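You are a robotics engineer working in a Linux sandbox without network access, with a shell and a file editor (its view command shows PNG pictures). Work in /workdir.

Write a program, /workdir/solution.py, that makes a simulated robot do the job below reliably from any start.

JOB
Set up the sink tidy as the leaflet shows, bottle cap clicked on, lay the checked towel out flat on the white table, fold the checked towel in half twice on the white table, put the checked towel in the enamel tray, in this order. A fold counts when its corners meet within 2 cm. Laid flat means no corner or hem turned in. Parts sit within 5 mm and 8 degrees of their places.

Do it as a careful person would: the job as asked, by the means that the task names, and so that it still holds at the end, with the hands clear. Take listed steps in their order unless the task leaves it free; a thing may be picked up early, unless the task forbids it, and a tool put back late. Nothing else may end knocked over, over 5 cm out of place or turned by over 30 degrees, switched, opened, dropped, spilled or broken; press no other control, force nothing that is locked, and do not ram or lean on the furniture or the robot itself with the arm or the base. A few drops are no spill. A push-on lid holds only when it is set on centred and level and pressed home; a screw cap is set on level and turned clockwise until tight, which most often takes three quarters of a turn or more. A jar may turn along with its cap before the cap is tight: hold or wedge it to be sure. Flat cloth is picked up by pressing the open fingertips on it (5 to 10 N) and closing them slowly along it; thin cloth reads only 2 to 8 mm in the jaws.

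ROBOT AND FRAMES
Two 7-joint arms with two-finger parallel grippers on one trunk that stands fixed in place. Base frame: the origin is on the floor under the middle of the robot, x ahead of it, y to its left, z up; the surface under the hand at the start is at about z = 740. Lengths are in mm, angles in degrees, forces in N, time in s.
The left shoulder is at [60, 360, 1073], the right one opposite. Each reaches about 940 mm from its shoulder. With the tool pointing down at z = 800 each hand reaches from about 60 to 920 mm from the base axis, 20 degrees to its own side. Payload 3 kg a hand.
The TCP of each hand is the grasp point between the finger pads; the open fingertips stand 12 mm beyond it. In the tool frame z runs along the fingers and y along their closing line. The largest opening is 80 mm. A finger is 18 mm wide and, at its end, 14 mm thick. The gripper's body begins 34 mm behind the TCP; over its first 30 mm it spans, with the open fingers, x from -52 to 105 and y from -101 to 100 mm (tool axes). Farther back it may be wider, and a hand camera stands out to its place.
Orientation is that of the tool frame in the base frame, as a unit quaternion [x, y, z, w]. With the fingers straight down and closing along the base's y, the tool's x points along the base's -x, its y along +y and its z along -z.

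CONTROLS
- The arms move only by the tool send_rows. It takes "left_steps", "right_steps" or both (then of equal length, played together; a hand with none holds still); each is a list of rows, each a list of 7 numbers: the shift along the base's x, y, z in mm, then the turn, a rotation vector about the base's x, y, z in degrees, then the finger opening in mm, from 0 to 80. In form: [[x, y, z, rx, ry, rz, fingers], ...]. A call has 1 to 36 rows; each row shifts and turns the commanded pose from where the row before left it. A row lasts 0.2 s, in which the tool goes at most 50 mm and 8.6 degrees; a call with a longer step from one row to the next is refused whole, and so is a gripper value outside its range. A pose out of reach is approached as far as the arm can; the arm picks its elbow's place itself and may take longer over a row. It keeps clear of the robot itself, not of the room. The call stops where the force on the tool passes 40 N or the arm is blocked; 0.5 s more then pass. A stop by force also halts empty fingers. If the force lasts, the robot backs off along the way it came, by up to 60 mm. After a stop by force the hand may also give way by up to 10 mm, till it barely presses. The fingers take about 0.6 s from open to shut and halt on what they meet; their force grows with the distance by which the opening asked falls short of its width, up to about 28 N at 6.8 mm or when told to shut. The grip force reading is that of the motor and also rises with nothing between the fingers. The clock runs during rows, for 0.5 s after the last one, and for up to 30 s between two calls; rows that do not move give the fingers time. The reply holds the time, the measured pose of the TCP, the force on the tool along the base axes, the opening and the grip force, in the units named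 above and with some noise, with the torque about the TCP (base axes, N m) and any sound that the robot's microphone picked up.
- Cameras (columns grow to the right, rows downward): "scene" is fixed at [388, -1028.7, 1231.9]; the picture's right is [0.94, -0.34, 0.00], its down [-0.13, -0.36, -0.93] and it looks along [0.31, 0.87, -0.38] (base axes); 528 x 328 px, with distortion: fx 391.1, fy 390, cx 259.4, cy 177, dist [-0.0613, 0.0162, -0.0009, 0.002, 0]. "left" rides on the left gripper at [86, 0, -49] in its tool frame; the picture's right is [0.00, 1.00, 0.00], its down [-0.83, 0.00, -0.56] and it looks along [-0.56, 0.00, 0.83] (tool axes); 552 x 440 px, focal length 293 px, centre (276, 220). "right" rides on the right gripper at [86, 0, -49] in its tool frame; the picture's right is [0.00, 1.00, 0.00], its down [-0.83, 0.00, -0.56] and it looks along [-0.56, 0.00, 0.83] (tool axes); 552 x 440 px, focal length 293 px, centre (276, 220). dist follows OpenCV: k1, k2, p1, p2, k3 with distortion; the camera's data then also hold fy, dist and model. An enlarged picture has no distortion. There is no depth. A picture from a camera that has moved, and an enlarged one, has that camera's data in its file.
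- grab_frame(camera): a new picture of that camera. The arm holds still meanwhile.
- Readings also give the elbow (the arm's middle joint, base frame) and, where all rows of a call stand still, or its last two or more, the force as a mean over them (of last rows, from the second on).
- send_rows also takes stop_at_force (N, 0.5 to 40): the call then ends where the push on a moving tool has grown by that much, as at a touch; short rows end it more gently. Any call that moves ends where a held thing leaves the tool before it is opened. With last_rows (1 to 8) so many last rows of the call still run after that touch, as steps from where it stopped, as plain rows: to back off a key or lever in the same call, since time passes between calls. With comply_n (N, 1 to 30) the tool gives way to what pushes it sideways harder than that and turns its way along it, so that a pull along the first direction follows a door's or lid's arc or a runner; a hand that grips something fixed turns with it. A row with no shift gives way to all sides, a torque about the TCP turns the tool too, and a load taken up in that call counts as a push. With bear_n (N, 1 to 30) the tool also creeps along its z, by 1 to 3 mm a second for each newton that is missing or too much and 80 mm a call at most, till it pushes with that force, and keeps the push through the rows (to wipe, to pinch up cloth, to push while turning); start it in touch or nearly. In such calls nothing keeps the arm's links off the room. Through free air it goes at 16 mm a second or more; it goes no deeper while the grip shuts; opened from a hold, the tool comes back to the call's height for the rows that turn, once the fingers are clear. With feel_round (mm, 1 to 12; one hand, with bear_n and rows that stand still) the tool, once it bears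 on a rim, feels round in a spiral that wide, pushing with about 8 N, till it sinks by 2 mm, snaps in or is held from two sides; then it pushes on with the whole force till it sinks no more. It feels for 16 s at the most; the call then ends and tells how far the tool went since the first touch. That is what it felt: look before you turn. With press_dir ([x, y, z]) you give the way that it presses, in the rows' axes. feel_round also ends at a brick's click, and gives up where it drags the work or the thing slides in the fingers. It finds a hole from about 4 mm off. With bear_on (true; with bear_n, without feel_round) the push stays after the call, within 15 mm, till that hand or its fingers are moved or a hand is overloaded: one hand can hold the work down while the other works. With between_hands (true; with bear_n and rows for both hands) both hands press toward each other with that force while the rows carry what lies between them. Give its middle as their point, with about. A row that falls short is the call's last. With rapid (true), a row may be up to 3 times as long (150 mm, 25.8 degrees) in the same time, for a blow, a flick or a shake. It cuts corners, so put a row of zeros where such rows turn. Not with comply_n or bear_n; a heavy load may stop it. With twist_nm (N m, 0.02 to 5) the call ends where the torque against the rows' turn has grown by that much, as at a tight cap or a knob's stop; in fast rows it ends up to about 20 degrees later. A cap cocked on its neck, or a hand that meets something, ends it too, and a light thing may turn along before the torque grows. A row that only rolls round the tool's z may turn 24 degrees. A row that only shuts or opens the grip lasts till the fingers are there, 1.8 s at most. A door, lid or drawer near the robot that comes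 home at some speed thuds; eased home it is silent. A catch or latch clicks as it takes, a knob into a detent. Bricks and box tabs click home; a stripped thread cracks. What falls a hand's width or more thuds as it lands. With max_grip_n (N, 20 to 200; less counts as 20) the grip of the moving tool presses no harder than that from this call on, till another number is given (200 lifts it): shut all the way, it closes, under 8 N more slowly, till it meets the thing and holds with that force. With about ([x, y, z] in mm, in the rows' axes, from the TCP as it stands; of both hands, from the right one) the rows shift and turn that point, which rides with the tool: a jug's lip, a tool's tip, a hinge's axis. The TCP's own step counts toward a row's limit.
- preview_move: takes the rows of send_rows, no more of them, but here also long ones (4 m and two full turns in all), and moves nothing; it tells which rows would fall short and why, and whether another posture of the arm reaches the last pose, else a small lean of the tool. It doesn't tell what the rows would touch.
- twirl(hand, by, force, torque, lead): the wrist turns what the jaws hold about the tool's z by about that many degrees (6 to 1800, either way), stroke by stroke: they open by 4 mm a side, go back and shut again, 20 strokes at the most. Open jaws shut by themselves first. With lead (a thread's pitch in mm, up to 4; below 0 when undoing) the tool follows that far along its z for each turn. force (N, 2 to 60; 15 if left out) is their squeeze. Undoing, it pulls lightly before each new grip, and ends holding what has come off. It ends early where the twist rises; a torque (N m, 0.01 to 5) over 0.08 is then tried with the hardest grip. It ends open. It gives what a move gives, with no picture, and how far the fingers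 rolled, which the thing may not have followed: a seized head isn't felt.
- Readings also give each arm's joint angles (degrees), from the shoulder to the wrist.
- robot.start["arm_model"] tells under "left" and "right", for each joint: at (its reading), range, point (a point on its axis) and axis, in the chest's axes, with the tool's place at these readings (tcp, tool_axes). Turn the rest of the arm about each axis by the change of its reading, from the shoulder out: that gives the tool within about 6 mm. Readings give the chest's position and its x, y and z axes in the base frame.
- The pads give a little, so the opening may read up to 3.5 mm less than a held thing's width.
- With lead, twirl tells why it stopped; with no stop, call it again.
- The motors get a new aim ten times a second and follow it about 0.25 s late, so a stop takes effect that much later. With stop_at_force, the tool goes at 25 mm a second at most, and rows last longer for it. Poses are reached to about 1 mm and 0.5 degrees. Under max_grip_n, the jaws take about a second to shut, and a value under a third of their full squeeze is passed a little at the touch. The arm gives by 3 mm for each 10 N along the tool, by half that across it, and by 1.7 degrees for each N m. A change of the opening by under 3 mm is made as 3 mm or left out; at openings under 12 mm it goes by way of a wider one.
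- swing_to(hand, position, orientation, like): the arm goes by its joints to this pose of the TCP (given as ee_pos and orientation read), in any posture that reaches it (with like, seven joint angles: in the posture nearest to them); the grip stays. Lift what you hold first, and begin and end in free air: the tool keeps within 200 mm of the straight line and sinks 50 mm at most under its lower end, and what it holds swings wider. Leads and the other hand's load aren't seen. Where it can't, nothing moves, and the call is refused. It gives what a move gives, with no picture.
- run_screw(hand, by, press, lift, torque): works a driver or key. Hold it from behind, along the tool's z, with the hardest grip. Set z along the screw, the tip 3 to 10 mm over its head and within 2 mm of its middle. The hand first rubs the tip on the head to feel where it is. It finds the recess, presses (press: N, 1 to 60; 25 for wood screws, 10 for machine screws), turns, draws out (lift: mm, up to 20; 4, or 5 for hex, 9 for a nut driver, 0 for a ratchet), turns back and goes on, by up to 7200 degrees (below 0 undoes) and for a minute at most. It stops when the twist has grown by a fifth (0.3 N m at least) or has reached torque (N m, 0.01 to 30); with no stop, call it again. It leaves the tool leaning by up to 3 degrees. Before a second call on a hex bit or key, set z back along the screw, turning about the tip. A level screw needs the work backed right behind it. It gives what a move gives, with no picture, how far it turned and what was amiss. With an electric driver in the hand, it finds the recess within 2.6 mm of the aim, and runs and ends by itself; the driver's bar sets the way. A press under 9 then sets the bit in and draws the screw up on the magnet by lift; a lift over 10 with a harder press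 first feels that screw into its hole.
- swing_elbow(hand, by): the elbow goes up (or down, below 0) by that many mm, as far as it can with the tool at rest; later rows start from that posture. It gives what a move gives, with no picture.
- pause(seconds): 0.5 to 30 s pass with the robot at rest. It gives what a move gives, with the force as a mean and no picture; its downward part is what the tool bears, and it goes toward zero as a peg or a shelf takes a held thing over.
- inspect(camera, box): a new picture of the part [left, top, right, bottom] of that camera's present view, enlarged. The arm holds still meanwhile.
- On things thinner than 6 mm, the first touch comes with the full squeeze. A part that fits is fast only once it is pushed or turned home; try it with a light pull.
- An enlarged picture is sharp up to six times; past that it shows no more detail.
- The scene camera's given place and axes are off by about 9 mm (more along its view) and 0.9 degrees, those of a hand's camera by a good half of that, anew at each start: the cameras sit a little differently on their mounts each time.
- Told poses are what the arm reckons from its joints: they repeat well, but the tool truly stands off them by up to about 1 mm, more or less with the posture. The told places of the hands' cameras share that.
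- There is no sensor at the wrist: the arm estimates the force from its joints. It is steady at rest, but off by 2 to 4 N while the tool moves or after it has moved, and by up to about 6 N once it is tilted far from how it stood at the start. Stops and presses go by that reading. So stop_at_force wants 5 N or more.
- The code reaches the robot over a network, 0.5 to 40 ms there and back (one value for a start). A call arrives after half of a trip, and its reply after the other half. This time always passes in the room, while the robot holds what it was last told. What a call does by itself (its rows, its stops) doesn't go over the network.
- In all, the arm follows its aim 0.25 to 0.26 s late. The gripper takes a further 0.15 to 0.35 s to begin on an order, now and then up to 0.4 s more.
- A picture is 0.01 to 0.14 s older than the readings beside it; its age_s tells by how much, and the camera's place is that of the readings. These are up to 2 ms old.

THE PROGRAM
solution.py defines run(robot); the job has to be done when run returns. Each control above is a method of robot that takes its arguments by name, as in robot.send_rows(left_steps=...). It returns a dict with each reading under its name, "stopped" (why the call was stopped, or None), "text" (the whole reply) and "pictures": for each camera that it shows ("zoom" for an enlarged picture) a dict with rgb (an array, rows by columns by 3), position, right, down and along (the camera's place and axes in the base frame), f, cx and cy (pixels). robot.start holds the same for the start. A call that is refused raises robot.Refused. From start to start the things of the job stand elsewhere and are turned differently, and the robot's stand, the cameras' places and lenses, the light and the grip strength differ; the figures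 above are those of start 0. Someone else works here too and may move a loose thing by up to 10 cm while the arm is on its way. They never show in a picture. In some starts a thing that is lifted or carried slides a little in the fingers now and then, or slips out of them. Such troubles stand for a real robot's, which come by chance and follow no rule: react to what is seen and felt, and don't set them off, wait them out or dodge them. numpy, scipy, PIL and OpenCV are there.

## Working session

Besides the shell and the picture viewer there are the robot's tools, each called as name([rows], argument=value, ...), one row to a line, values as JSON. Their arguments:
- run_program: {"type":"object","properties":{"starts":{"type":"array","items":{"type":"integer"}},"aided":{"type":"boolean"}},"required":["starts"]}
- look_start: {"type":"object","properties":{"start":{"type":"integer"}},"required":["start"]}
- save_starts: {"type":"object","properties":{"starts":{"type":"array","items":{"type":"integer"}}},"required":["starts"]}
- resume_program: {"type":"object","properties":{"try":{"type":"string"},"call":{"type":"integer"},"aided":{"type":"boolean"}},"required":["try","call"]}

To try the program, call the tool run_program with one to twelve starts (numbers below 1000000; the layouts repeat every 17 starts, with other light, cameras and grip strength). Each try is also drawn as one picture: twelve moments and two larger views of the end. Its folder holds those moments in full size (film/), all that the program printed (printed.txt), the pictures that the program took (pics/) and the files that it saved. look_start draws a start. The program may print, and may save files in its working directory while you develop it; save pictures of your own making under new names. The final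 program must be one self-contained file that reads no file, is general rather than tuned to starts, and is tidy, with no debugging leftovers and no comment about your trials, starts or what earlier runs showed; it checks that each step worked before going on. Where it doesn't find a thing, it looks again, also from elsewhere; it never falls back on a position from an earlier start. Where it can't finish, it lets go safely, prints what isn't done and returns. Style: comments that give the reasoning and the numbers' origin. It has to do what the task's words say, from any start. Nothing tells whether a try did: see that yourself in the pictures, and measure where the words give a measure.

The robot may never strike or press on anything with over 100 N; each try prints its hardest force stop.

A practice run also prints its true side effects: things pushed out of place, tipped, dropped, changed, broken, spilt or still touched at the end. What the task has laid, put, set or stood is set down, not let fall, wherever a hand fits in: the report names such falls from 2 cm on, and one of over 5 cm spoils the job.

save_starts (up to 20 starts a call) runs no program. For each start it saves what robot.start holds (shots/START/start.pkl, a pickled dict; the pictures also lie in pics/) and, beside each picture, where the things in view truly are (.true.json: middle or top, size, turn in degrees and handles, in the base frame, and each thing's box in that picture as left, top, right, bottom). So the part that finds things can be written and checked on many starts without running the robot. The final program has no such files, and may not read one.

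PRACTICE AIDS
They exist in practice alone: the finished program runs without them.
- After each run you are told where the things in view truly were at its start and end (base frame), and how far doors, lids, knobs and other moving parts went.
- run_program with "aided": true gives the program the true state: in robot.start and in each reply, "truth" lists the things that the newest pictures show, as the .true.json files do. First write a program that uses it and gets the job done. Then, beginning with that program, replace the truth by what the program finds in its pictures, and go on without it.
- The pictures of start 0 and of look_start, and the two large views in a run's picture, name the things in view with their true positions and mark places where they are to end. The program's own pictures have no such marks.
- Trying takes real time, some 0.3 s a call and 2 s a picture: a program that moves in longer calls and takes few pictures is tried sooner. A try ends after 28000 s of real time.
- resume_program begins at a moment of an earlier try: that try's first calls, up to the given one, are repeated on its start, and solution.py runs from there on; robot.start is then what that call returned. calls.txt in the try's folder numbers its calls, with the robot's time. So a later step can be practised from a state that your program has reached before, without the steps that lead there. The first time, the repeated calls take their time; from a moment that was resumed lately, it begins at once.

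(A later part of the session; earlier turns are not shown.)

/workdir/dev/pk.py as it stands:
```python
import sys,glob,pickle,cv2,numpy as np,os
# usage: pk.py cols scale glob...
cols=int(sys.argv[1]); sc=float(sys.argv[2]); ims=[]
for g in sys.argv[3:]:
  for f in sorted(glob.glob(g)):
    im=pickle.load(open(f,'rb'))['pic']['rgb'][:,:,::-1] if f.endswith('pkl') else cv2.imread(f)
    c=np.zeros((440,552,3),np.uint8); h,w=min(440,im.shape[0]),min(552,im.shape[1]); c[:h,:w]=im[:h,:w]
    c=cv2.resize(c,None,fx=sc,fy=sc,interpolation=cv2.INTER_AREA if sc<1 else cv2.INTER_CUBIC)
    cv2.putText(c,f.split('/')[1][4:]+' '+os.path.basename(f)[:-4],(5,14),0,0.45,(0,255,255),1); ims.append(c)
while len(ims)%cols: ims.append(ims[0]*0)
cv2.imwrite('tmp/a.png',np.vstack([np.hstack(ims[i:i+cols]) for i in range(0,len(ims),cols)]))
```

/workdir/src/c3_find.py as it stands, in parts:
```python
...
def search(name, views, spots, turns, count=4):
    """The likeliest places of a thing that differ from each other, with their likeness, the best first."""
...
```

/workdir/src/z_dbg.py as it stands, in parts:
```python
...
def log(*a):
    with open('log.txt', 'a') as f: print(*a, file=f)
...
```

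```bash
cd /workdir && for r in 021_start13 021_start7 025_start9 026_start15 032_start6 038_start12 045_start3 048_start1 049_start8 050_start16; do echo "== $r"; grep -B3 -A1 -m1 "left the tool" runs/$r/log.txt | cut -c1-210; done; for r in runs/019_start1 runs/019_start11 runs/019_start13 runs/019_start15 runs/019_start7 runs/019_start8; do grep -B2 "left the tool" $r/log.txt | cut -c1-150| tail -3; done
```

```text
== 021_start13
   STOP stopped in row 5 (right hand): the force on the tool passed its limit at 42 N (the reading [[599.0, 444.0, 1121.0, -91.0, -1.0, -0.0], [595.0, 47.0, 1123.0, 91.0, -2.0, 0.0]]
   STOP stopped in row 6 (left hand): the force on the tool passed its limit at 40 N (the readings [[599.0, 448.0, 1121.0, -91.0, -1.0, 0.0], [594.0, 41.0, 1121.0, 91.0, -2.0, 0.0]]
   stretch 225 [12.4, 11.4, 27.4]
   STOP stopped in row 12 (right hand): the held thing left the tool; the commanded pose is now th [[539.0, 478.0, 970.0, -89.0, 1.0, 0.0], [543.0, 12.0, 971.0, 90.0, 1.0, -0.0]]
   unwind refused left it found no way there; nothing moved
== 021_start7
   cloth 68573 74 True [356. 228.] -17 [[404.0, -36.0], [716.0, -114.0], [760.0, 92.0], [443.0, 187.0]]
   bear [[5.3, 5.7], [7.8, 7.9]] [np.float64(752.5), np.float64(753.6)] [[-0.03, -0.05, -0.02], [0.0, -0.16, -0.06]]
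   held corner [2.2, 2.7]
   STOP stopped in row 4 (right hand): the held thing left the tool; the commanded pose is now the [[600.0, 378.0, 1120.0, -90.0, 0.0, 0.0], [600.0, -34.0, 1120.0, 90.0, -0.0, 0.0]]
   stretch 255 [-0.7, -0.2, 0.2, 0.4, 0.8, 1.1, 1.0, 1.4, 1.1]
== 025_start9
   cloth 69091 77 True [355. 230.] -30 [[373.0, 43.0], [661.0, -107.0], [750.0, 87.0], [461.0, 250.0]]
   bear [[6.3, 9.3], [9.0, 9.3]] [np.float64(751.6), np.float64(753.9)] [[-0.05, -0.04, -0.01], [0.04, -0.1, -0.13]]
   held corner [2.2, 2.5]
   STOP stopped in row 4 (right hand): the held thing left the tool; the commanded pose is now the [[559.0, 461.0, 1121.0, -90.0, 0.0, 0.0], [564.0, -9.0, 1119.0, 90.0, 1.0, 0.0]]
   stretch 255 [24.5, 1.1, -0.0, 1.2, 1.1, 1.3, 0.8, 1.2]
== 026_start15
  [125] towel pass [[418, -113, 745], [759, -74, 741], [735, 421, 742], [389, 401, 741]] 756.0 0.99
   cloth 177395 139 True [357. 526.] 2 [[416.0, -112.0], [755.0, -74.0], [733.0, 422.0], [391.0, 402.0]]
   bear [[6.3, 8.6], [6.8, 6.8]] [np.float64(752.7), np.float64(752.7)] [[0.1, -0.26, -0.07], [-0.02, -0.31, 0.03]]
   STOP stopped in row 3 (left hand): the held thing left the tool; the commanded pose is now the  [[418.0, 392.0, 771.0, -88.0, -0.0, -0.0], [442.0, -97.0, 770.0, 93.0, 0.0, -0.0]]
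   held corner [0.0, 2.2]
== 032_start6
   cloth 75435 61 True [357. 244.] -4 [[336.0, 47.0], [664.0, 40.0], [658.0, 250.0], [326.0, 275.0]]
   unwind refused left it found no way there; nothing moved
   bear [[6.3, 6.8], [8.2, 6.7]] [np.float64(752.3), np.float64(751.7)] [[0.16, 0.29, -0.1], [0.08, 0.02, 0.21]]
   STOP stopped in row 3 (left hand): the held thing left the tool; the commanded pose is now the  [[621.0, 231.0, 773.0, -94.0, 0.0, 0.0], [628.0, 49.0, 771.0, 86.0, -0.0, 0.0]]
   held corner [0.0, 1.7]
== 038_start12
   unwind refused left it found no way there; nothing moved
   bear 6 [[9.1, 12.4], [11.1, 12.4]] [753.5, 749.9]
  [200] towel  [[408, -77, 741], [421, 262, 741], [422, 245, 744], [433, -77, 742]] 761.0 0.47
   STOP stopped in row 3 (right hand): the held thing left the tool; the commanded pose is now the [[659.0, -32.0, 783.0, -177.0, -0.0, -0.0], [438.0, -44.0, 790.0, 3.0, -0.0, 0.0]]
  [201] towel  [[413, -90, 741], [421, 262, 741], [422, 245, 744], [444, -99, 741]] 784.0 0.49
== 045_start3
   tray [541.0, 454.0, 740.0, 0.0, 0.0, 0.0] [542.0, 453.0, 740.0, -0.0, 0.0, 0.0]
   bear 0 [34.0] [777.2]
  [323] towel tube [[454, -17, 743], [451, -11, 741], [540, 238, 764], [467, -20, 748]] 774.0 0.26 sides [7, 265, 269, 14] spread 270 w 7.0 79.6
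   STOP stopped in row 3 (left hand): the held thing left the tool; the commanded pose is now the  [[541.0, 234.0, 781.0, -1.0, -0.0, -2.0]]
== 048_start1
   cloth 92960 12 True [351. 324.] 8 [[446, 7], [770, 28], [725, 334], [412, 250]]
   bear 7 [[0.1, 3.1], [2.5, 5.0], [4.7, 6.4], [6.9, 6.3]] [748.9, 750.0]
   held [8.0, 2.5]
   STOP stopped in row 2 (left hand): the held thing left the tool; the commanded pose is now the  [[561.0, 538.0, 1121.0, -90.0, 0.0, -0.0], [556.0, 42.0, 1119.0, 90.0, -0.0, -0.0]]
== 049_start8
   tray [536.0, 522.0, 740.0, 0.0, 0.0, 0.0] [535.0, 517.0, 740.0, 0.0, 0.0, 0.0]
   bear 8 [[5.6], [6.2]] [751.9]
  [317] towel tube [[453, 40, 744], [452, 47, 741], [448, 64, 747], [446, 51, 745]] 775.0 0.26 sides [8, 18, 13, 13] spread 25 w 5.1 79.9
   STOP stopped in row 4 (left hand): the held thing left the tool; the commanded pose is now the  [[536.0, 293.0, 781.0, 1.0, 0.0, -0.0]]
== 050_start16
  [62] towel drawn [[395, -71, 741], [709, 12, 741], [612, 312, 741], [322, 130, 741]] 779.0 0.54 sides [325, 315, 342, 214] spread 440 w 79.7 79.9
   cloth 92584 27 True [356. 331.] 19 [[393, -68], [709, 12], [614, 320], [312, 148]]
   bear 7 [[9.8, 3.7], [10.7, 4.9], [10.6, 6.5]] [752.2, 750.0]
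   STOP stopped in row 3 (left hand): the held thing left the tool; the commanded pose is now the  [[596.0, 296.0, 771.0, -64.0, 0.0, 0.0], [680.0, 12.0, 770.0, 115.0, 0.0, 0.0]]
   held [0.0, 2.4]
   STOP stopped in row 3 (left hand): the held thing left the tool; the commanded pose is now the 
   pinch [[6.1, 5.5], [9.4, 7.9]] [751.4 751.7] [0.0, 0.0]
   STOP stopped in row 3 (left hand): the held thing left the tool; the commanded pose is now the 
   STOP stopped in row 3 (left hand): the held thing left the tool; the commanded pose is now the 
   pinch [[9.8, 17.7], [9.6, 19.8]] [750.8 752.8] [0.0, 12.5]
   STOP stopped in row 3 (left hand): the held thing left the tool; the commanded pose is now the 
   unwind right [2.0, 18.0, 27.0, 114.0, -11.0, 51.0, -63.0] [27.0, 16.0, 0.0, 114.0, 0.0, 50.0, -70.0] [26.0, 16.0, 0.0, 114.0, -0.0, 49.0, -70.0] [0
   pinch [[7.3, 6.3], [7.7, 8.2]] [750.9 750. ] [0.0, 2.3]
   STOP stopped in row 3 (left hand): the held thing left the tool; the commanded pose is now the 
   STOP stopped in row 3 (left hand): the held thing left the tool; the commanded pose is now the 
   pinch [[9.5, 6.0], [8.3, 12.2]] [751.5 749.8] [0.0, 0.0]
   STOP stopped in row 3 (left hand): the held thing left the tool; the commanded pose is now the 
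   TILT cup 90 middle2
   TILT cup 90 middle2
   STOP stopped in row 3 (left hand): the held thing left the tool; the commanded pose is now the 
   unwind left [5.0, 50.0, 24.0, 62.0, -19.0, 71.0, -154.0] [-20.0, 48.0, 0.0, 63.0, 0.0, 70.0, 162.0] [-14.0, 72.0, 75.0, 58.0, -67.0, 88.0, -140.0] 
   unwind right [22.0, 21.0, 30.0, 111.0, -13.0, 52.0, 59.0] [50.0, 18.0, 0.0, 111.0, 0.0, 51.0, 51.0] [48.0, 19.0, 1.0, 110.0, -1.0, 51.0, 51.0] [-0.
   STOP stopped in row 3 (left hand): the held thing left the tool; the commanded pose is now the 
```

```bash
cd /workdir && tail -n 12 runs/050_start16/log.txt | cut -c1-230; echo; grep -B6 -A3 "left the tool" runs/048_start1/log.txt | cut -c1-230; for d in runs/050_*; do echo $d $(cat $d/printed.txt | tr '\n' ' ' | sed 's/opened.*fold2/ fold2/' | cut -c1-330); done; grep -h "stretch" runs/04[5-9]*/log.txt runs/050*/log.txt | awk '{print $2}' | sort | uniq -c;  grep -h "held \[" runs/04[89]*/log.txt runs/050*/log.txt | awk '{printf "%s%s ", $2, $3}'
```

```text
  [288] towel opened [[379, 51, 743], [376, 57, 741], [379, 77, 760], [380, 49, 746]] 761.0 0.27 sides [7, 28, 31, 4] spread 31 w 30.0 79.9
   bear 10 [[18.3]] [754.6]
  [301] towel stroked [[379, 52, 743], [376, 58, 741], [378, 78, 758], [379, 52, 746]] 759.0 0.27 sides [7, 26, 29, 3] spread 30 w 69.8 70.1
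  [307] towel stroked [[379, 52, 743], [376, 58, 741], [378, 78, 758], [379, 52, 747]] 759.0 0.27 sides [7, 26, 28, 4] spread 30 w 69.8 70.1
  [312] towel stroked [[379, 52, 743], [376, 58, 741], [378, 76, 757], [379, 52, 747]] 759.0 0.27 sides [7, 24, 26, 4] spread 28 w 69.8 70.1
  [317] towel stroked [[378, 53, 743], [375, 59, 741], [376, 69, 756], [379, 53, 746]] 759.0 0.27 sides [7, 18, 19, 3] spread 21 w 69.8 70.1
  [325] towel fold2 [[378, 53, 743], [375, 59, 741], [376, 69, 756], [379, 53, 746]] 759.0 0.27 sides [7, 18, 19, 3] spread 21 w 79.9 79.9
   cloth 44494 25 True [183. 261.] 0 [[383, 54], [547, 56], [538, 304], [368, 310]]
   rim 2.9
   tray [469.0, 520.0, 740.0, 0.0, 0.0, 0.0] [469.0, 522.0, 740.0, -0.0, 0.0, 0.0]
   bear 8 [[12.2]] [753.0]
  [350] towel tube [[378, 53, 743], [375, 59, 741], [376, 69, 756], [379, 53, 746]] 760.0 0.27 sides [7, 18, 19, 3] spread 21 w 39.8 79.9

   cloth 77962 6 True [371. 250.] -2 [[439, 7], [768, 26], [740, 240], [423, 252]]
   bear 5 [[-0.6], [1.6], [2.7], [4.4]] [749.5]
  [83] towel drawn [[436, 5, 742], [771, 25, 741], [727, 335, 741], [417, 222, 741]] 780.0 0.53 sides [336, 313, 330, 218] spread 440 w 80.0 79.6
   cloth 92960 12 True [351. 324.] 8 [[446, 7], [770, 28], [725, 334], [412, 250]]
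   bear 7 [[0.1, 3.1], [2.5, 5.0], [4.7, 6.4], [6.9, 6.3]] [748.9, 750.0]
   held [8.0, 2.5]
   STOP stopped in row 2 (left hand): the held thing left the tool; the commanded pose is now the  [[561.0, 538.0, 1121.0, -90.0, 0.0, -0.0], [556.0, 42.0, 1119.0, 90.0, -0.0, -0.0]]
runs/050_start0 flat [353, 517, 353, 511] 745.0; F1 [-2 4] [4 7]; h140 [4.9, 4.9, 4.9] slack 4 aside 4 fold2 16 [[2, -4], [0, -8], [2, -15]]; loaded 9 [[0, 2], [-1, 5], [1, -4]];
runs/050_start10 flat [355, 515, 354, 513] 744.0; F1 [-3 5] [4 6]; h140 [13.4, 3.8, 4.2] slack 4 aside 3 fold2 15 [[3, -5], [12, -3], [4, -4]]; loaded 21 [[3, -5], [8, 14], [7, 3]];
runs/050_start11 flat [354, 516, 354, 514] 744.0; F1 [-2 5] [2 5]; h140 [6.5, 6.1, 6.1] slack 3 aside 0 fold2 16 [[1, -4], [5, 11], [8, 3]]; loaded 32 [[2, -4], [6, 28], [11, 9]];
runs/050_start12 flat [355, 517, 352, 514] 747.0; F1 [-3 4] [3 7]; h140 [14.8, 14.8, 14.8] slack 7 aside 3 fold2 15 [[3, -4], [3, -8], [4, -14]]; loaded 12 [[1, 5], [3, 7], [4, 0]];
runs/050_start13 flat [352, 514, 352, 511] 744.0; flat [352, 514, 352, 511] 744.0; flat [352, 513, 352, 511] 745.0; flat [352, 513, 352, 511] 745.0; flat [353, 514, 351, 512] 746.0; flat [353, 514, 351, 512] 746.0; flat [353, 512, 351, 513] 746.0; flat [353, 512, 351, 513] 746.0; Traceback (most recent call last): File "<frozen runpy>", line 2
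runs/050_start16 flat [247, 498, 352, 517] 763.0; flat [354, 514, 354, 513] 746.0; F1 [-3 6] [3 7]; h140 [5.0, 3.8, 4.1] slack 6 aside 1 fold2 21 [[3, -6], [1, 10], [4, -6]]; GAVE UP the towel left the fingers
runs/050_start2 flat [355, 516, 353, 512] 744.0; F1 [-3 6] [2 7]; h140 [4.7, 3.9, 3.9] slack 6 aside 1 fold2 14 [[3, -6], [2, 8], [2, -4]]; loaded 25 [[3, -5], [2, 20], [5, 0]];
runs/050_start3 flat [356, 515, 353, 514] 745.0; F1 [-3 6] [4 8]; h140 [14.0, 3.2, 3.4] slack 6 aside 3 fold2 18 [[2, -6], [13, -5], [7, -8]]; loaded 27 [[5, -5], [23, 7], [16, -2]];
runs/050_start4 flat [354, 517, 354, 512] 746.0; F1 [-2 6] [4 7]; h140 [15.0, 15.0, 15.0] slack 10 aside 2 fold2 18 [[1, -6], [-4, -13], [-4, -17]]; loaded 13 [[0, 1], [-5, 2], [-5, -10]];
runs/050_start5 flat [352, 516, 354, 513] 745.0; F1 [0 5] [3 6]; h140 [3.3, 3.3, 3.3] slack 5 aside -0 fold2 14 [[0, -5], [0, 4], [3, -10]]; loaded 15 [[1, 0], [3, 14], [6, 0]];
runs/050_start6 flat [354, 516, 354, 511] 744.0; F1 [-3 5] [3 7]; h140 [3.6, 3.6, 3.8] slack 5 aside 4 fold2 11 [[3, -5], [1, -9], [1, -6]]; loaded 15 [[5, -5], [7, 9], [7, -2]];
runs/050_start9 flat [354, 516, 352, 511] 746.0; F1 [-1 6] [2 8]; h140 [7.8, 5.9, 5.9] slack 5 aside 1 fold2 19 [[2, -6], [3, 10], [2, 2]]; loaded 29 [[0, 0], [0, 27], [0, 14]];
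      6 222
      4 234
     20 240
      1 243.5425916731638
     12 244
     24 246
      1 247.70696281524613
      6 252
     13 [[440.0,
      2 [[482.0,
      2 [[492.0,
      5 [[496.0,
      2 [[507.0,
      1 [[550.0,
      1 [[560.0,
      1 [[564.0,
      4 [[600.0,
      2 [[628.0,
      2 [[632.0,
      1 [[766.0,
      2 [[807.0,
      1 [[809.0,
      2 [[810.0,
      1 [[812.0,
      3 [[814.0,
[1.9,2.7] [2.7,2.7] [0.0,2.7] [2.3,2.7] [8.0,2.5] [1.9,1.9] [2.6,2.6] [1.9,1.9] [2.7,2.7] [0.0,2.7] [2.7,2.7] [0.0,2.6] [1.8,2.6] [2.3,2.3] [2.2,1.9] [2.5,2.3] [2.9,2.4] [2.4,2.4] [2.0,2.3] [2.3,2.3] [1.8,2.4] [2.4,2.4] [1.9,1.9] [2.6,2.6] [0.0,2.6] [1.9,2.6] [0.0,2.3] [1.9,2.3] [2.7,2.3] [2.2,2.5] [2.5,2.5] [1.9,2.7] [2.7,2.7] [1.5,1.9] [2.3,2.7] [1.9,1.9] [2.3,2.3] [0.0,2.4] [1.8,2.4] [2.6,2.3] [0.0,2.4] [2.5,2.4] [2.5,2.4] [1.9,2.4] [2.4,2.4] [2.2,2.4] [2.4,2.4] [1.8,2.3] [2.5,2.5] [1.9,2.6] [2.6,2.2] [0.0,2.3] [2.3,2.3] [2.5,2.7] [1.9,2.2] [2.4,2.4] [2.3,2.7] [2.5,2.5] [0.0,2.7] [1.9,2.7] [2.7,2.7] [1.9,2.2] [2.6,2.6] [0.0,2.3] [2.7,2.3] [2.7,2.3] [1.5,2.4] [2.4,2.3] [0.0,2.6] [2.6,2.6] [2.3,2.6] [0.0,2.4] [2.2,2.4] [2.4,2.4] [2.3,2.3] [2.3,2.3] [0.0,0.0] [2.2,2.5] [2.5,2.5] [1.8,2.1] [2.4,2.4] [2.2,2.2] [2.6,2.2] [0.0,1.9] [1.5,1.9] [2.7,2.7] [2.0,2.5] [2.5,2.5] 
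```

```bash
cd /workdir && cat > dev/w2.py <<'E'
import re,glob,sys,ast,numpy as np
for f in sorted(sum([glob.glob(f'/workdir/runs/{r}_*/log.txt') for r in sys.argv[1:]],[])):
    t=open(f).read(); m=re.search(r"'tube': (\([^)]*\))",t); h=re.search(r"'high': (\d+)",t)
    out=[]
    for tag in ('fold2','tube','dragged','loaded'):
        q=re.findall(r'towel '+tag+r' (\[\[.*?\]\]) (\S+) .*?spread (\d+) w (\S+)',t)
        if q:
            c=np.array(ast.literal_eval(q[-1][0])); d=(c-c[1])[[0,2,3]]
            out.append(f"{tag[:2]} y{d[:,1].tolist()} x{d[:,0].tolist()} top{q[-1][1][:3]} s{q[-1][2]}"+(f" w{q[-1][3]}" if tag=='dragged' else '') if tag!='tube' else f'w{q[-1][3]}')
    if len(out)>2: print(f.split('/')[3][:3],f.split('/')[3][9:],m and m.group(1),h and h.group(1),' | '.join(out).replace(', ',','))
E
python3 dev/w2.py 046 047 048 049 050
```

```text
046 0 (40, 60) 812 fo y[6,268,282] x[-5,27,37] top777 s284 | w8.0 | dr y[7,466,470] x[-5,76,78] top794 s476 w4.6 | lo y[7,477,480] x[-5,69,69] top786 s485
046 10 (40, 60) 812 fo y[-5,81,117] x[3,52,21] top781 s124 | w7.0 | dr y[-2,85,110] x[6,34,-10] top790 s119 w2.9 | lo y[-3,84,109] x[6,33,-11] top789 s119
046 13 (40, 60) 800 fo y[7,40,96] x[-32,-12,-17] top782 s98 | w7.3 | dr y[6,-49,-67] x[-31,-50,-60] top777 s90 w3.4 | lo y[5,-49,-67] x[-31,-50,-60] top774 s90
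046 16 (40, 60) 800 fo y[-10,-7,-3] x[2,-14,-9] top768 s17 | w7.7 | dr y[0,-62,-78] x[0,-17,-13] top793 s82 w3.4 | lo y[0,-62,-78] x[0,-17,-13] top779 s82
046 5 (40, 60) 800 fo y[-3,122,196] x[3,1,42] top787 s203 | w7.8 | dr y[-4,184,397] x[2,67,58] top800 s405 w3.0 | lo y[-4,186,398] x[2,65,58] top783 s406
047 1 (46, 56) 812 fo y[-6,-13,-24] x[3,8,10] top760 s27 | w4.6 | dr y[10,11,-4] x[2,8,11] top798 s17 w4.4 | lo y[11,11,-3] x[2,8,11] top771 s17
047 12 (46, 56) 812 fo y[-3,-2,-10] x[1,-9,-10] top759 s15 | w6.2 | dr y[0,6,-4] x[3,-5,-7] top798 s12 w4.1 | lo y[0,6,-4] x[3,-5,-7] top772 s12
047 13 (46, 56) 800 fo y[-3,-25,-34] x[37,-6,31] top761 s48 | w7.5 | dr y[7,-6,-17] x[36,-6,31] top795 s44 w3.6 | lo y[8,-5,-16] x[35,-7,30] top768 s44
047 15 (46, 56) 800 fo y[-6,-9,-21] x[3,4,4] top766 s22 | w3.8 | dr y[0,0,-10] x[3,6,6] top799 s13 w3.8 | lo y[0,0,-10] x[3,6,6] top770 s12
047 16 (46, 56) 800 fo y[-7,-17,-42] x[2,9,31] top762 s52 | w7.0 | dr y[18,-6,-19] x[-6,-1,2] top794 s38 w3.6 | lo y[18,-6,-19] x[-6,-1,3] top772 s38
047 2 (46, 56) 812 fo y[-6,-24,-27] x[3,11,8] top760 s28 | w7.8 | dr y[-3,-17,-24] x[3,7,5] top795 s25 w4.3 | lo y[-3,-17,-25] x[3,7,5] top770 s25
047 3 (46, 56) 812 fo y[-7,-26,-35] x[2,7,11] top760 s37 | w6.3 | dr y[-4,-19,-30] x[2,10,13] top792 s33 w4.3 | lo y[-4,-19,-30] x[2,10,13] top775 s33
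047 4 (46, 56) 800 fo y[-6,-36,-39] x[3,-9,-10] top760 s40 | w7.0 | dr y[0,-30,-33] x[1,-4,-6] top792 s34 w6.3 | lo y[0,-30,-33] x[1,-4,-6] top767 s34
047 6 (46, 56) 800 fo y[7,-20,-26] x[0,-4,15] top775 s36 | w6.5 | dr y[10,-2,-14] x[0,-6,20] top794 s33 w3.8 | lo y[10,-2,-14] x[0,-6,20] top779 s33
047 7 (46, 56) 800 fo y[-3,-13,-20] x[3,1,-1] top758 s21 | w8.4 | dr y[2,18,7] x[3,6,5] top807 s19 w3.2 | lo y[2,17,7] x[3,6,5] top779 s18
047 8 (46, 56) 812 fo y[-6,64,-31] x[3,15,4] top775 s96 | w7.7 | dr y[-3,-8,-11] x[2,6,4] top796 s30 w5.8 | lo y[-3,-8,-11] x[2,6,4] top776 s30
047 9 (46, 56) 812 fo y[-5,-28,-32] x[2,1,-9] top763 s33 | w3.6 | dr y[-2,-13,-18] x[3,2,-2] top799 s28 w3.6 | lo y[-2,-13,-18] x[3,2,-2] top772 s28
048 0 (24, 36) 806 fo y[-95,237,15] x[157,-37,13] top783 s385 | w2.3 | dr y[-76,312,22] x[158,-67,34] top787 s449 w2.3 | lo y[-77,312,22] x[158,-67,34] top784 s449
048 10 (24, 36) 806 fo y[-7,1,-1] x[3,0,-2] top760 s9 | w10.9 | dr y[-4,16,3] x[3,-3,-1] top781 s21 w10.2 | lo y[-4,16,3] x[3,-3,-1] top764 s21
048 11 (24, 36) 806 fo y[-99,177,58] x[148,16,94] top779 s306 | w2.3 | dr y[-79,161,73] x[144,-43,93] top789 s307 w2.3 | lo y[-81,161,72] x[144,-41,93] top788 s307
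048 13 (32, 44) 806 fo y[-4,-30,-39] x[3,11,-4] top763 s40 | w5.7 | dr y[-2,-24,-36] x[2,6,-7] top790 s37 w4.7 | lo y[-2,-24,-36] x[2,6,-7] top767 s37
048 14 (32, 44) 806 fo y[-1,43,24] x[-21,-22,-23] top766 s48 | w8.4 | dr y[2,58,40] x[-21,-26,-27] top797 s64 w3.6 | lo y[3,59,41] x[-20,-26,-27] top769 s64
048 16 (32, 44) 806 fo y[-6,31,20] x[0,-11,-10] top760 s41 | w7.7 | dr y[-6,35,19] x[4,-9,-7] top771 s44 w2.2 | lo y[-6,35,19] x[3,-9,-7] top763 s44
048 2 (24, 36) 806 fo y[-7,16,16] x[4,-3,-6] top762 s25 | w7.0 | dr y[-6,27,23] x[7,-1,-3] top777 s34 w2.3 | lo y[-6,27,23] x[7,-1,-3] top764 s34
048 4 (32, 44) 806 fo y[-7,-36,-42] x[3,7,-4] top761 s42 | w6.6 | dr y[-4,-22,-37] x[3,-3,-8] top783 s38 w2.4 | lo y[-5,-22,-37] x[3,-3,-8] top768 s38
048 5 (32, 44) 806 fo y[-112,257,9] x[152,24,45] top781 s391 | w5.2 | dr y[-96,417,116] x[167,-2,29] top788 s540 w2.2 | lo y[-96,431,119] x[167,14,29] top789 s549
048 6 (32, 44) 806 fo y[-4,26,12] x[2,-3,0] top759 s31 | w7.4 | dr y[-3,34,13] x[3,0,3] top782 s38 w2.3 | lo y[-4,33,12] x[3,0,3] top767 s38
048 9 (24, 36) 806 fo y[-5,-1,-12] x[1,13,10] top761 s18 | w3.4 | dr y[2,7,-4] x[3,16,12] top786 s20 w3.1 | lo y[1,6,-5] x[3,16,12] top768 s20
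049 0 (24, 36) 806 fo y[-7,1,-2] x[3,4,-2] top761 s9 | w10.6 | dr y[-5,15,3] x[4,-3,-4] top789 s22 w7.6 | lo y[-4,15,3] x[4,-3,-4] top765 s21
049 1 (24, 36) 806 fo y[-8,3,0] x[3,2,-7] top759 s13 | w9.7 | dr y[-6,20,5] x[3,-6,-7] top785 s28 w8.2 | lo y[-6,20,5] x[3,-6,-7] top766 s28
049 11 (16, 30) 806 fo y[-3,29,20] x[2,-2,-7] top761 s35 | w7.2 | dr y[-4,31,18] x[3,1,-5] top771 s38 w2.3 | lo y[-4,30,18] x[3,0,-5] top766 s37
049 12 (32, 44) 806 fo y[-6,2,-10] x[3,-1,-6] top766 s14 | w3.3 | dr y[-4,3,-9] x[3,5,0] top797 s13 w3.2 | lo y[-5,3,-9] x[3,5,0] top776 s13
049 14 (32, 44) 806 fo y[-3,23,6] x[3,0,-2] top759 s26 | w5.9 | dr y[1,34,14] x[3,-1,-3] top786 s34 w3.1 | lo y[2,34,15] x[4,-1,-2] top765 s34
049 15 (32, 44) 806 fo y[-6,2,-2] x[4,4,-2] top758 s14 | w9.7 | dr y[-3,20,7] x[3,-2,-1] top787 s26 w3.5 | lo y[-3,20,7] x[3,-2,-1] top764 s26
049 16 (32, 44) 806 fo y[-23,4,-17] x[-10,-17,-20] top760 s31 | w9.1 | dr y[-20,10,-10] x[-13,-17,-21] top786 s32 w3.6 | lo y[-21,10,-10] x[-13,-17,-21] top766 s33
049 3 (24, 36) 806 fo y[-5,29,21] x[6,1,-8] top761 s34 | w2.3 | dr y[-5,34,27] x[8,3,-5] top780 s39 w2.2 | lo y[-5,34,27] x[7,2,-6] top765 s39
049 5 (24, 36) 806 fo y[-4,31,23] x[2,1,-5] top760 s37 | w7.0 | dr y[-3,35,30] x[4,3,-2] top784 s39 w3.0 | lo y[-3,35,30] x[4,3,-2] top764 s39
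049 6 (16, 30) 806 fo y[-4,-9,-8] x[2,22,42] top769 s43 | w4.9 | dr y[-4,1,-10] x[3,18,33] top775 s38 w2.1 | lo y[-3,1,-9] x[2,18,33] top767 s38
049 7 (16, 30) 806 fo y[-5,1,-7] x[2,1,-5] top759 s14 | w7.0 | dr y[-4,8,-6] x[3,4,-2] top775 s17 w1.9 | lo y[-4,8,-5] x[3,4,-2] top766 s16
050 0 (28, 40) 806 fo y[-4,-8,-15] x[2,0,2] top760 s16 | w8.4 | dr y[2,5,-4] x[0,-1,1] top794 s9 w3.4 | lo y[2,5,-4] x[0,-1,1] top767 s9
050 10 (28, 40) 806 fo y[-5,-3,-4] x[3,12,4] top759 s15 | w9.6 | dr y[-5,14,3] x[3,8,7] top797 s21 w3.8 | lo y[-5,14,3] x[3,8,7] top768 s21
050 11 (28, 40) 806 fo y[-4,11,3] x[1,5,8] top758 s16 | w7.6 | dr y[-3,28,10] x[2,7,11] top778 s32 w2.7 | lo y[-4,28,9] x[2,6,11] top765 s32
050 12 (28, 40) 806 fo y[-4,-8,-14] x[3,3,4] top760 s15 | w7.6 | dr y[5,7,0] x[1,3,4] top789 s12 w3.4 | lo y[5,7,0] x[1,3,4] top767 s12
050 2 (28, 40) 806 fo y[-6,8,-4] x[3,2,2] top758 s14 | w11.3 | dr y[-5,20,0] x[3,2,5] top782 s25 w9.8 | lo y[-5,20,0] x[3,2,5] top766 s25
050 3 (28, 40) 806 fo y[-6,-5,-8] x[2,13,7] top764 s18 | w6.5 | dr y[-6,6,-3] x[5,23,16] top795 s27 w4.3 | lo y[-5,7,-2] x[5,23,16] top772 s27
050 4 (28, 40) 806 fo y[-6,-13,-17] x[1,-4,-4] top758 s18 | w3.1 | dr y[1,2,-10] x[1,-4,-4] top787 s13 w3.1 | lo y[1,2,-10] x[0,-5,-5] top774 s13
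050 5 (28, 40) 806 fo y[-5,4,-10] x[0,0,3] top758 s14 | w6.3 | dr y[0,14,0] x[1,3,6] top782 s15 w3.0 | lo y[0,14,0] x[1,3,6] top770 s15
050 6 (28, 40) 806 fo y[-5,-9,-6] x[3,1,1] top760 s11 | w7.2 | dr y[-5,9,-1] x[5,7,7] top799 s15 w3.6 | lo y[-5,9,-2] x[5,7,7] top767 s15
050 9 (28, 40) 806 fo y[-6,10,2] x[2,3,2] top760 s19 | w5.3 | dr y[0,26,14] x[0,0,0] top787 s28 w3.1 | lo y[0,27,14] x[0,0,0] top771 s29
```

```bash
cd /workdir && ls runs/050_start2/*.pkl | xargs -n1 basename | tr '\n' ' '; python3 dev/pk.py 3 0.95 'runs/050_start2/*_shut.pkl' 'runs/050_start2/*_placed.pkl' 'runs/050_start2/*_fold2.pkl' 'runs/050_start2/*_tube.pkl' 'runs/050_start2/*_dragged.pkl' 'runs/050_start2/*_loaded.pkl'
```

```text
001_survey.pkl 002_survey.pkl 003_survey.pkl 004_survey.pkl 005_tray_orbit.pkl 006_tray_orbit.pkl 007_tray_orbit.pkl 009_pleated.pkl 010_nearer.pkl 011_drawn.pkl 012_spread.pkl 013_hung.pkl 014_hung.pkl 015_smooth.pkl 016_fold1.pkl 017_end.pkl 018_shut.pkl 019_end.pkl 020_placed.pkl 021_opened.pkl 022_stroked.pkl 023_stroked.pkl 024_stroked.pkl 025_stroked.pkl 026_fold2.pkl 028_tube.pkl 029_dragged.pkl 030_loaded.pkl 
```

View /workdir/tmp/a.png

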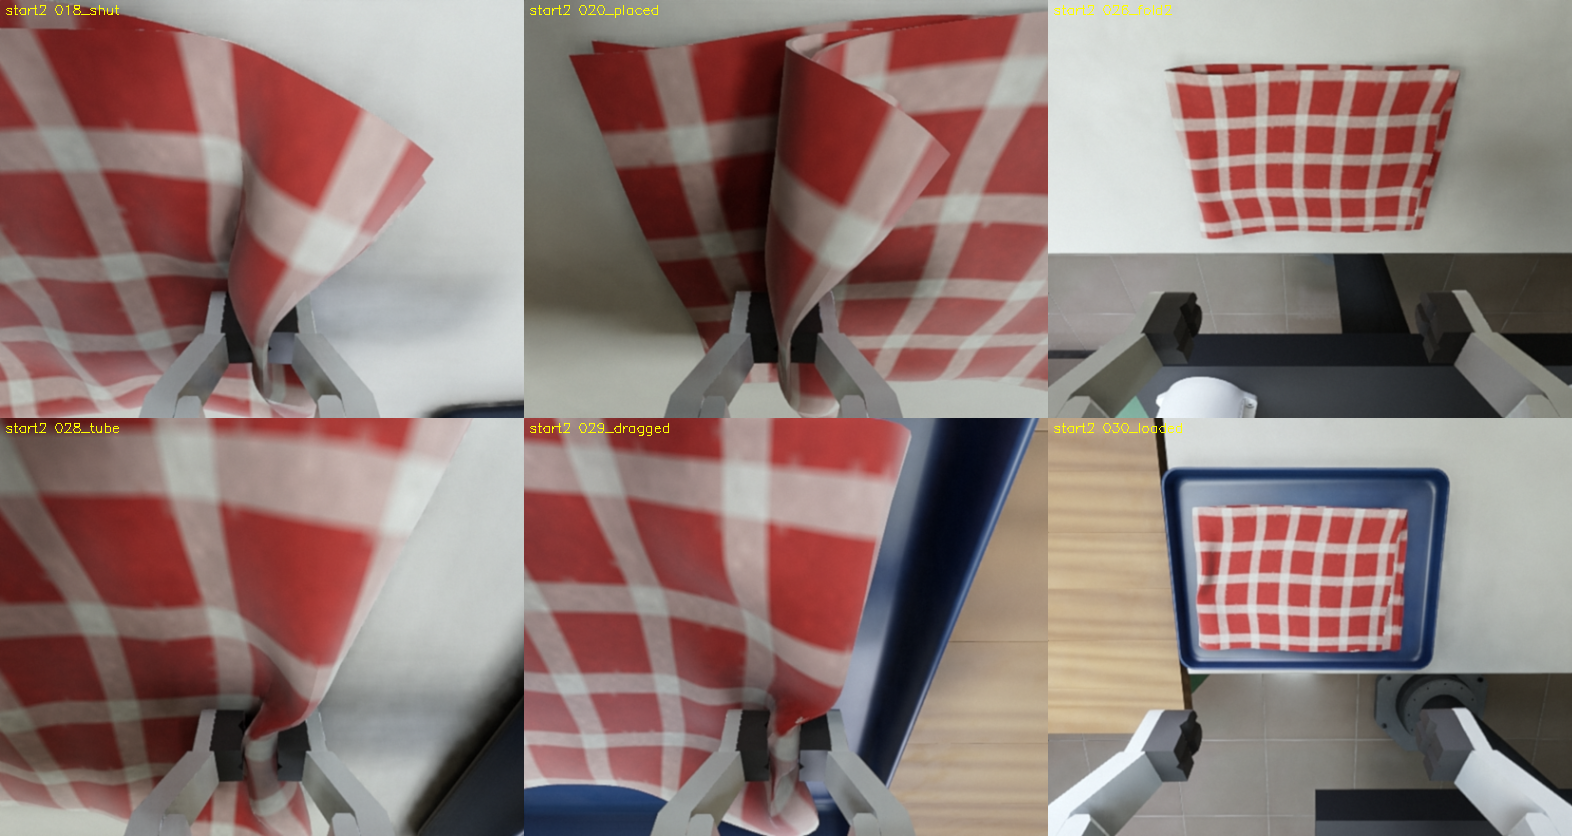

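```bash
cd /workdir && for d in runs/049_* runs/050_*; do echo ${d:5} $(cat $d/printed.txt | tr '\n' ' ' | sed 's/.*F1/F1/; s/loaded.*//; s/, /,/g' | cut -c1-330); done; grep -h "'tube'" runs/049_*/log.txt | sort | uniq -c
```

```text
049_start0 F1 [-3 6] [4 8]; bottom 2 h150 [12.5,4.9] opened [[5,64,13],[2,34,36]] [[0,3,6],[-3,1,4]] [[0,-2,6],[-2,0,5]] [[2,-1,6],[-2,-1,4]] W10.0 [[3,-1,6],[-2,-2,4]] W9.2 [[4,1,6],[-2,-2,5]] fold2 9 [[3,-7],[4,1],[-2,-2]]; tube (24,36)
049_start1 F1 [-3 7] [4 7]; bottom 1 h125 [4.6,4.6] opened [[6,6,6],[-7,1,7]] [[5,3,5],[-8,1,6]] [[5,-1,5],[-8,1,6]] [[4,-1,5],[-8,1,6]] W5.2 [[4,-2,5],[-7,0,6]] W4.4 [[2,3,6],[-7,0,5]] fold2 13 [[3,-8],[2,3],[-7,0]]; tube (24,36)
049_start11 F1 [-2 3] [2 5]; bottom 0 h125 [7.6,7.2] opened [[-2,30,18],[-7,21,11]] [[-3,28,14],[-7,20,7]] [[-5,26,11],[-7,20,6]] [[-5,27,11],[-7,21,5]] W5.2 [[-2,26,14],[-7,20,4]] W1.7 [[-2,29,15],[-7,20,4]] fold2 35 [[2,-3],[-2,29],[-7,20]]; tube (16,30)
049_start12 F1 [-3 6] [2 8]; bottom 3 h150 [15.2,15.1] opened [[2,54,12],[-2,44,21]] [[-4,3,15],[-6,-10,7]] [[-5,0,10],[-6,-10,7]] [[-5,0,10],[-6,-10,7]] W3.9 [[-6,-1,9],[-6,-10,6]] W4.0 [[-1,2,9],[-6,-10,7]] fold2 14 [[3,-6],[-1,2],[-6,-10]]; tube (32,44)
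049_start14 F1 [-3 3] [2 5]; bottom -1 h125 [6.5,5.3] opened [[-1,25,9],[-2,8,12]] [[-2,24,8],[-2,8,10]] [[-1,19,8],[-2,7,7]] [[-1,19,8],[-2,7,7]] W4.6 [[1,18,7],[-2,7,6]] W5.9 [[0,23,7],[-2,7,7]] fold2 26 [[3,-3],[0,23],[-2,6]]; tube (32,44)
049_start15 F1 [-3 6] [3 7]; bottom 1 h150 [3.5,3.8] opened [[5,66,7],[1,13,29]] [[9,-3,9],[-3,-1,3]] [[8,1,11],[-2,-1,3]] [[5,2,14],[-2,-2,3]] W6.7 [[6,1,11],[-2,-1,3]] W3.8 [[4,2,12],[-2,-2,3]] fold2 14 [[4,-6],[4,2],[-2,-2]]; tube (32,44)
049_start16 F1 [ 8 21] [4 9]; bottom 18 h125 [5.5,3.1] opened [[-16,14,16],[-19,-14,15]] [[-17,9,16],[-20,-17,9]] [[-18,4,14],[-20,-17,8]] [[-18,4,14],[-20,-17,8]] W2.2 [[-18,2,17],[-20,-17,8]] W1.9 [[-17,4,17],[-20,-17,7]] fold2 31 [[-10,-23],[-17,4],[-20,-17]]; tube (32,44)
049_start3 F1 [-5 3] [5 7]; bottom -1 h150 [7.4,6.8] opened [[-1,29,12],[-7,23,12]] [[-2,29,8],[-8,23,8]] [[-3,27,6],[-8,22,5]] [[-2,28,6],[-8,22,5]] W5.7 [[-2,26,6],[-8,20,5]] W3.9 [[1,29,7],[-8,21,6]] fold2 34 [[6,-5],[1,29],[-8,21]]; tube (24,36)
049_start5 F1 [-2 4] [4 6]; bottom -2 h125 [7.8,7.0] opened [[0,30,14],[-5,23,5]] [[-1,29,11],[-5,24,4]] [[-2,28,12],[-5,23,4]] [[-1,29,12],[-5,23,4]] W6.2 [[-1,28,11],[-5,23,4]] W4.7 [[1,31,13],[-5,23,4]] fold2 37 [[2,-4],[1,31],[-5,23]]; tube (24,36)
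049_start6 F1 [-2 4] [4 5]; bottom -3 h150 [14.2,4.4] opened [[9,71,5],[33,-4,19]] [[5,0,3],[27,0,3]] [[6,-1,3],[28,-1,4]] [[12,-4,3],[24,5,4]] W5.2 [[19,-6,2],[27,5,7]] W3.1 [[22,-10,4],[41,-8,6]] fold2 43 [[2,-4],[22,-9],[42,-8]]; tube (16,30)
049_start7 F1 [-2 4] [4 6]; bottom 2 h125 [15.4,15.4] opened [[3,63,9],[0,52,22]] [[-3,-1,9],[-5,-6,4]] [[-5,-2,9],[-4,-6,3]] [[-4,-1,9],[-4,-6,3]] W7.5 [[-3,-3,9],[-5,-6,3]] W6.3 [[1,1,12],[-5,-7,2]] fold2 14 [[2,-5],[1,1],[-5,-7]]; tube (16,30)
049_start8 F1 [-2 7] [3 7]; bottom 1 h150 [11.8,3.5] opened [[-4,20,8],[-6,5,10]] [[-5,17,7],[-7,5,6]] [[-6,14,6],[-7,4,4]] [[-4,16,6],[-6,4,4]] W6.3 [[-1,12,6],[-6,4,3]] W3.8 [[-3,17,6],[-6,4,4]] fold2 25 [[1,-7],[-3,17],[-6,4]]; tube (16,30) GAVE UP the towel left the fingers
050_start0 F1 [-2 4] [4 7]; h140 [4.9,4.9,4.9] slack 4 aside 4 opened [[16,78,8],[18,66,14]] [[3,-9,8],[2,-14,8]] [[3,-8,8],[2,-13,7]] [[1,-9,6],[2,-15,5]] [[0,-8,6],[2,-14,6]] fold2 16 [[2,-4],[0,-8],[2,-15]];
050_start10 F1 [-3 5] [4 6]; h140 [13.4,3.8,4.2] slack 4 aside 3 opened [[10,66,13],[5,52,25]] [[14,-2,12],[4,-4,7]] [[14,-1,12],[4,-4,7]] [[14,-2,11],[4,-4,6]] [[12,-3,9],[4,-4,3]] fold2 15 [[3,-5],[12,-3],[4,-4]];
050_start11 F1 [-2 5] [2 5]; h140 [6.5,6.1,6.1] slack 3 aside 0 opened [[6,16,8],[9,5,15]] [[5,15,7],[9,4,10]] [[5,15,6],[9,4,9]] [[6,11,7],[9,3,8]] [[5,11,7],[8,3,8]] fold2 16 [[1,-4],[5,11],[8,3]];
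050_start12 F1 [-3 4] [3 7]; h140 [14.8,14.8,14.8] slack 7 aside 3 opened [[8,55,7],[5,41,24]] [[5,-6,12],[4,-14,5]] [[5,-7,9],[4,-14,5]] [[5,-7,9],[4,-14,5]] [[3,-8,9],[4,-14,5]] fold2 15 [[3,-4],[3,-8],[4,-14]];
050_start13 flat [352,514,352,511] 744.0; flat [352,514,352,511] 744.0; flat [352,513,352,511] 745.0; flat [352,513,352,511] 745.0; flat [353,514,351,512] 746.0; flat [353,514,351,512] 746.0; flat [353,512,351,513] 746.0; flat [353,512,351,513] 746.0; Traceback (most recent call last): File "<frozen runpy>",line 203,in _run_module_as_main
050_start16 F1 [-3 6] [3 7]; h140 [5.0,3.8,4.1] slack 6 aside 1 opened [[3,20,19],[4,-8,5]] [[2,20,17],[3,-6,5]] [[2,20,17],[3,-6,6]] [[2,18,16],[3,-6,6]] [[1,10,15],[4,-6,5]] fold2 21 [[3,-6],[1,10],[4,-6]]; GAVE UP the towel left the fingers
050_start2 F1 [-3 6] [2 7]; h140 [4.7,3.9,3.9] slack 6 aside 1 opened [[4,14,7],[2,-3,7]] [[4,10,6],[3,-3,6]] [[8,11,6],[3,-3,6]] [[6,7,6],[2,-4,3]] [[2,8,5],[2,-4,3]] fold2 14 [[3,-6],[2,8],[2,-4]];
050_start3 F1 [-3 6] [4 8]; h140 [14.0,3.2,3.4] slack 6 aside 3 opened [[10,58,7],[7,33,33]] [[21,3,16],[8,-8,11]] [[20,3,15],[8,-8,10]] [[19,0,14],[8,-8,8]] [[13,-5,11],[7,-8,7]] fold2 18 [[2,-6],[13,-5],[7,-8]];
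050_start4 F1 [-2 6] [4 7]; h140 [15.0,15.0,15.0] slack 10 aside 2 opened [[11,52,16],[4,39,24]] [[1,-11,6],[-2,-17,5]] [[1,-11,6],[-2,-17,5]] [[-1,-13,7],[-2,-16,6]] [[-4,-13,6],[-4,-16,5]] fold2 18 [[1,-6],[-4,-13],[-4,-17]];
050_start5 F1 [0 5] [3 6]; h140 [3.3,3.3,3.3] slack 5 aside -0 opened [[7,15,24],[5,15,33]] [[2,6,7],[3,-9,9]] [[2,6,7],[3,-9,9]] [[2,6,6],[3,-9,9]] [[1,5,5],[4,-9,7]] fold2 14 [[0,-5],[0,4],[3,-10]];
050_start6 F1 [-3 5] [3 7]; h140 [3.6,3.6,3.8] slack 5 aside 4 opened [[8,58,9],[5,8,30]] [[5,-8,6],[2,-7,5]] [[5,-8,6],[2,-7,5]] [[4,-8,6],[2,-7,5]] [[1,-9,6],[1,-6,5]] fold2 11 [[3,-5],[1,-9],[1,-6]];
050_start9 F1 [-1 6] [2 8]; h140 [7.8,5.9,5.9] slack 5 aside 1 opened [[5,16,14],[3,3,13]] [[5,16,13],[3,2,9]] [[5,16,13],[3,2,9]] [[4,13,11],[3,2,7]] [[3,10,12],[2,2,5]] fold2 19 [[2,-6],[3,10],[2,2]];
      1 {'wide': 50, 'more': -3, 'aside': -4, 'low': 760, 'gap': 55, 'tube': (16, 30), 'high': 806, 'plateau': 125, 'wipe': 756.5, 'lane': -8}
      1 {'wide': 50, 'more': -3, 'aside': -4, 'low': 760, 'gap': 55, 'tube': (16, 30), 'high': 806, 'plateau': 125, 'wipe': 757.5, 'lane': -8}
      1 {'wide': 50, 'more': -3, 'aside': -4, 'low': 760, 'gap': 55, 'tube': (16, 30), 'high': 806, 'plateau': 150, 'wipe': 756.5, 'lane': -8}
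      1 {'wide': 50, 'more': -3, 'aside': -4, 'low': 760, 'gap': 55, 'tube': (16, 30), 'high': 806, 'plateau': 150, 'wipe': 757.5, 'lane': -8}
      1 {'wide': 50, 'more': -3, 'aside': -4, 'low': 760, 'gap': 55, 'tube': (24, 36), 'high': 806, 'plateau': 125, 'wipe': 756.5, 'lane': -8}
      1 {'wide': 50, 'more': -3, 'aside': -4, 'low': 760, 'gap': 55, 'tube': (24, 36), 'high': 806, 'plateau': 125, 'wipe': 757.5, 'lane': -8}
      1 {'wide': 50, 'more': -3, 'aside': -4, 'low': 760, 'gap': 55, 'tube': (24, 36), 'high': 806, 'plateau': 150, 'wipe': 756.5, 'lane': -8}
      1 {'wide': 50, 'more': -3, 'aside': -4, 'low': 760, 'gap': 55, 'tube': (24, 36), 'high': 806, 'plateau': 150, 'wipe': 757.5, 'lane': -8}
      1 {'wide': 50, 'more': -3, 'aside': -4, 'low': 760, 'gap': 55, 'tube': (32, 44), 'high': 806, 'plateau': 125, 'wipe': 756.5, 'lane': -8}
      1 {'wide': 50, 'more': -3, 'aside': -4, 'low': 760, 'gap': 55, 'tube': (32, 44), 'high': 806, 'plateau': 125, 'wipe': 757.5, 'lane': -8}
      1 {'wide': 50, 'more': -3, 'aside': -4, 'low': 760, 'gap': 55, 'tube': (32, 44), 'high': 806, 'plateau': 150, 'wipe': 756.5, 'lane': -8}
      1 {'wide': 50, 'more': -3, 'aside': -4, 'low': 760, 'gap': 55, 'tube': (32, 44), 'high': 806, 'plateau': 150, 'wipe': 757.5, 'lane': -8}
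```

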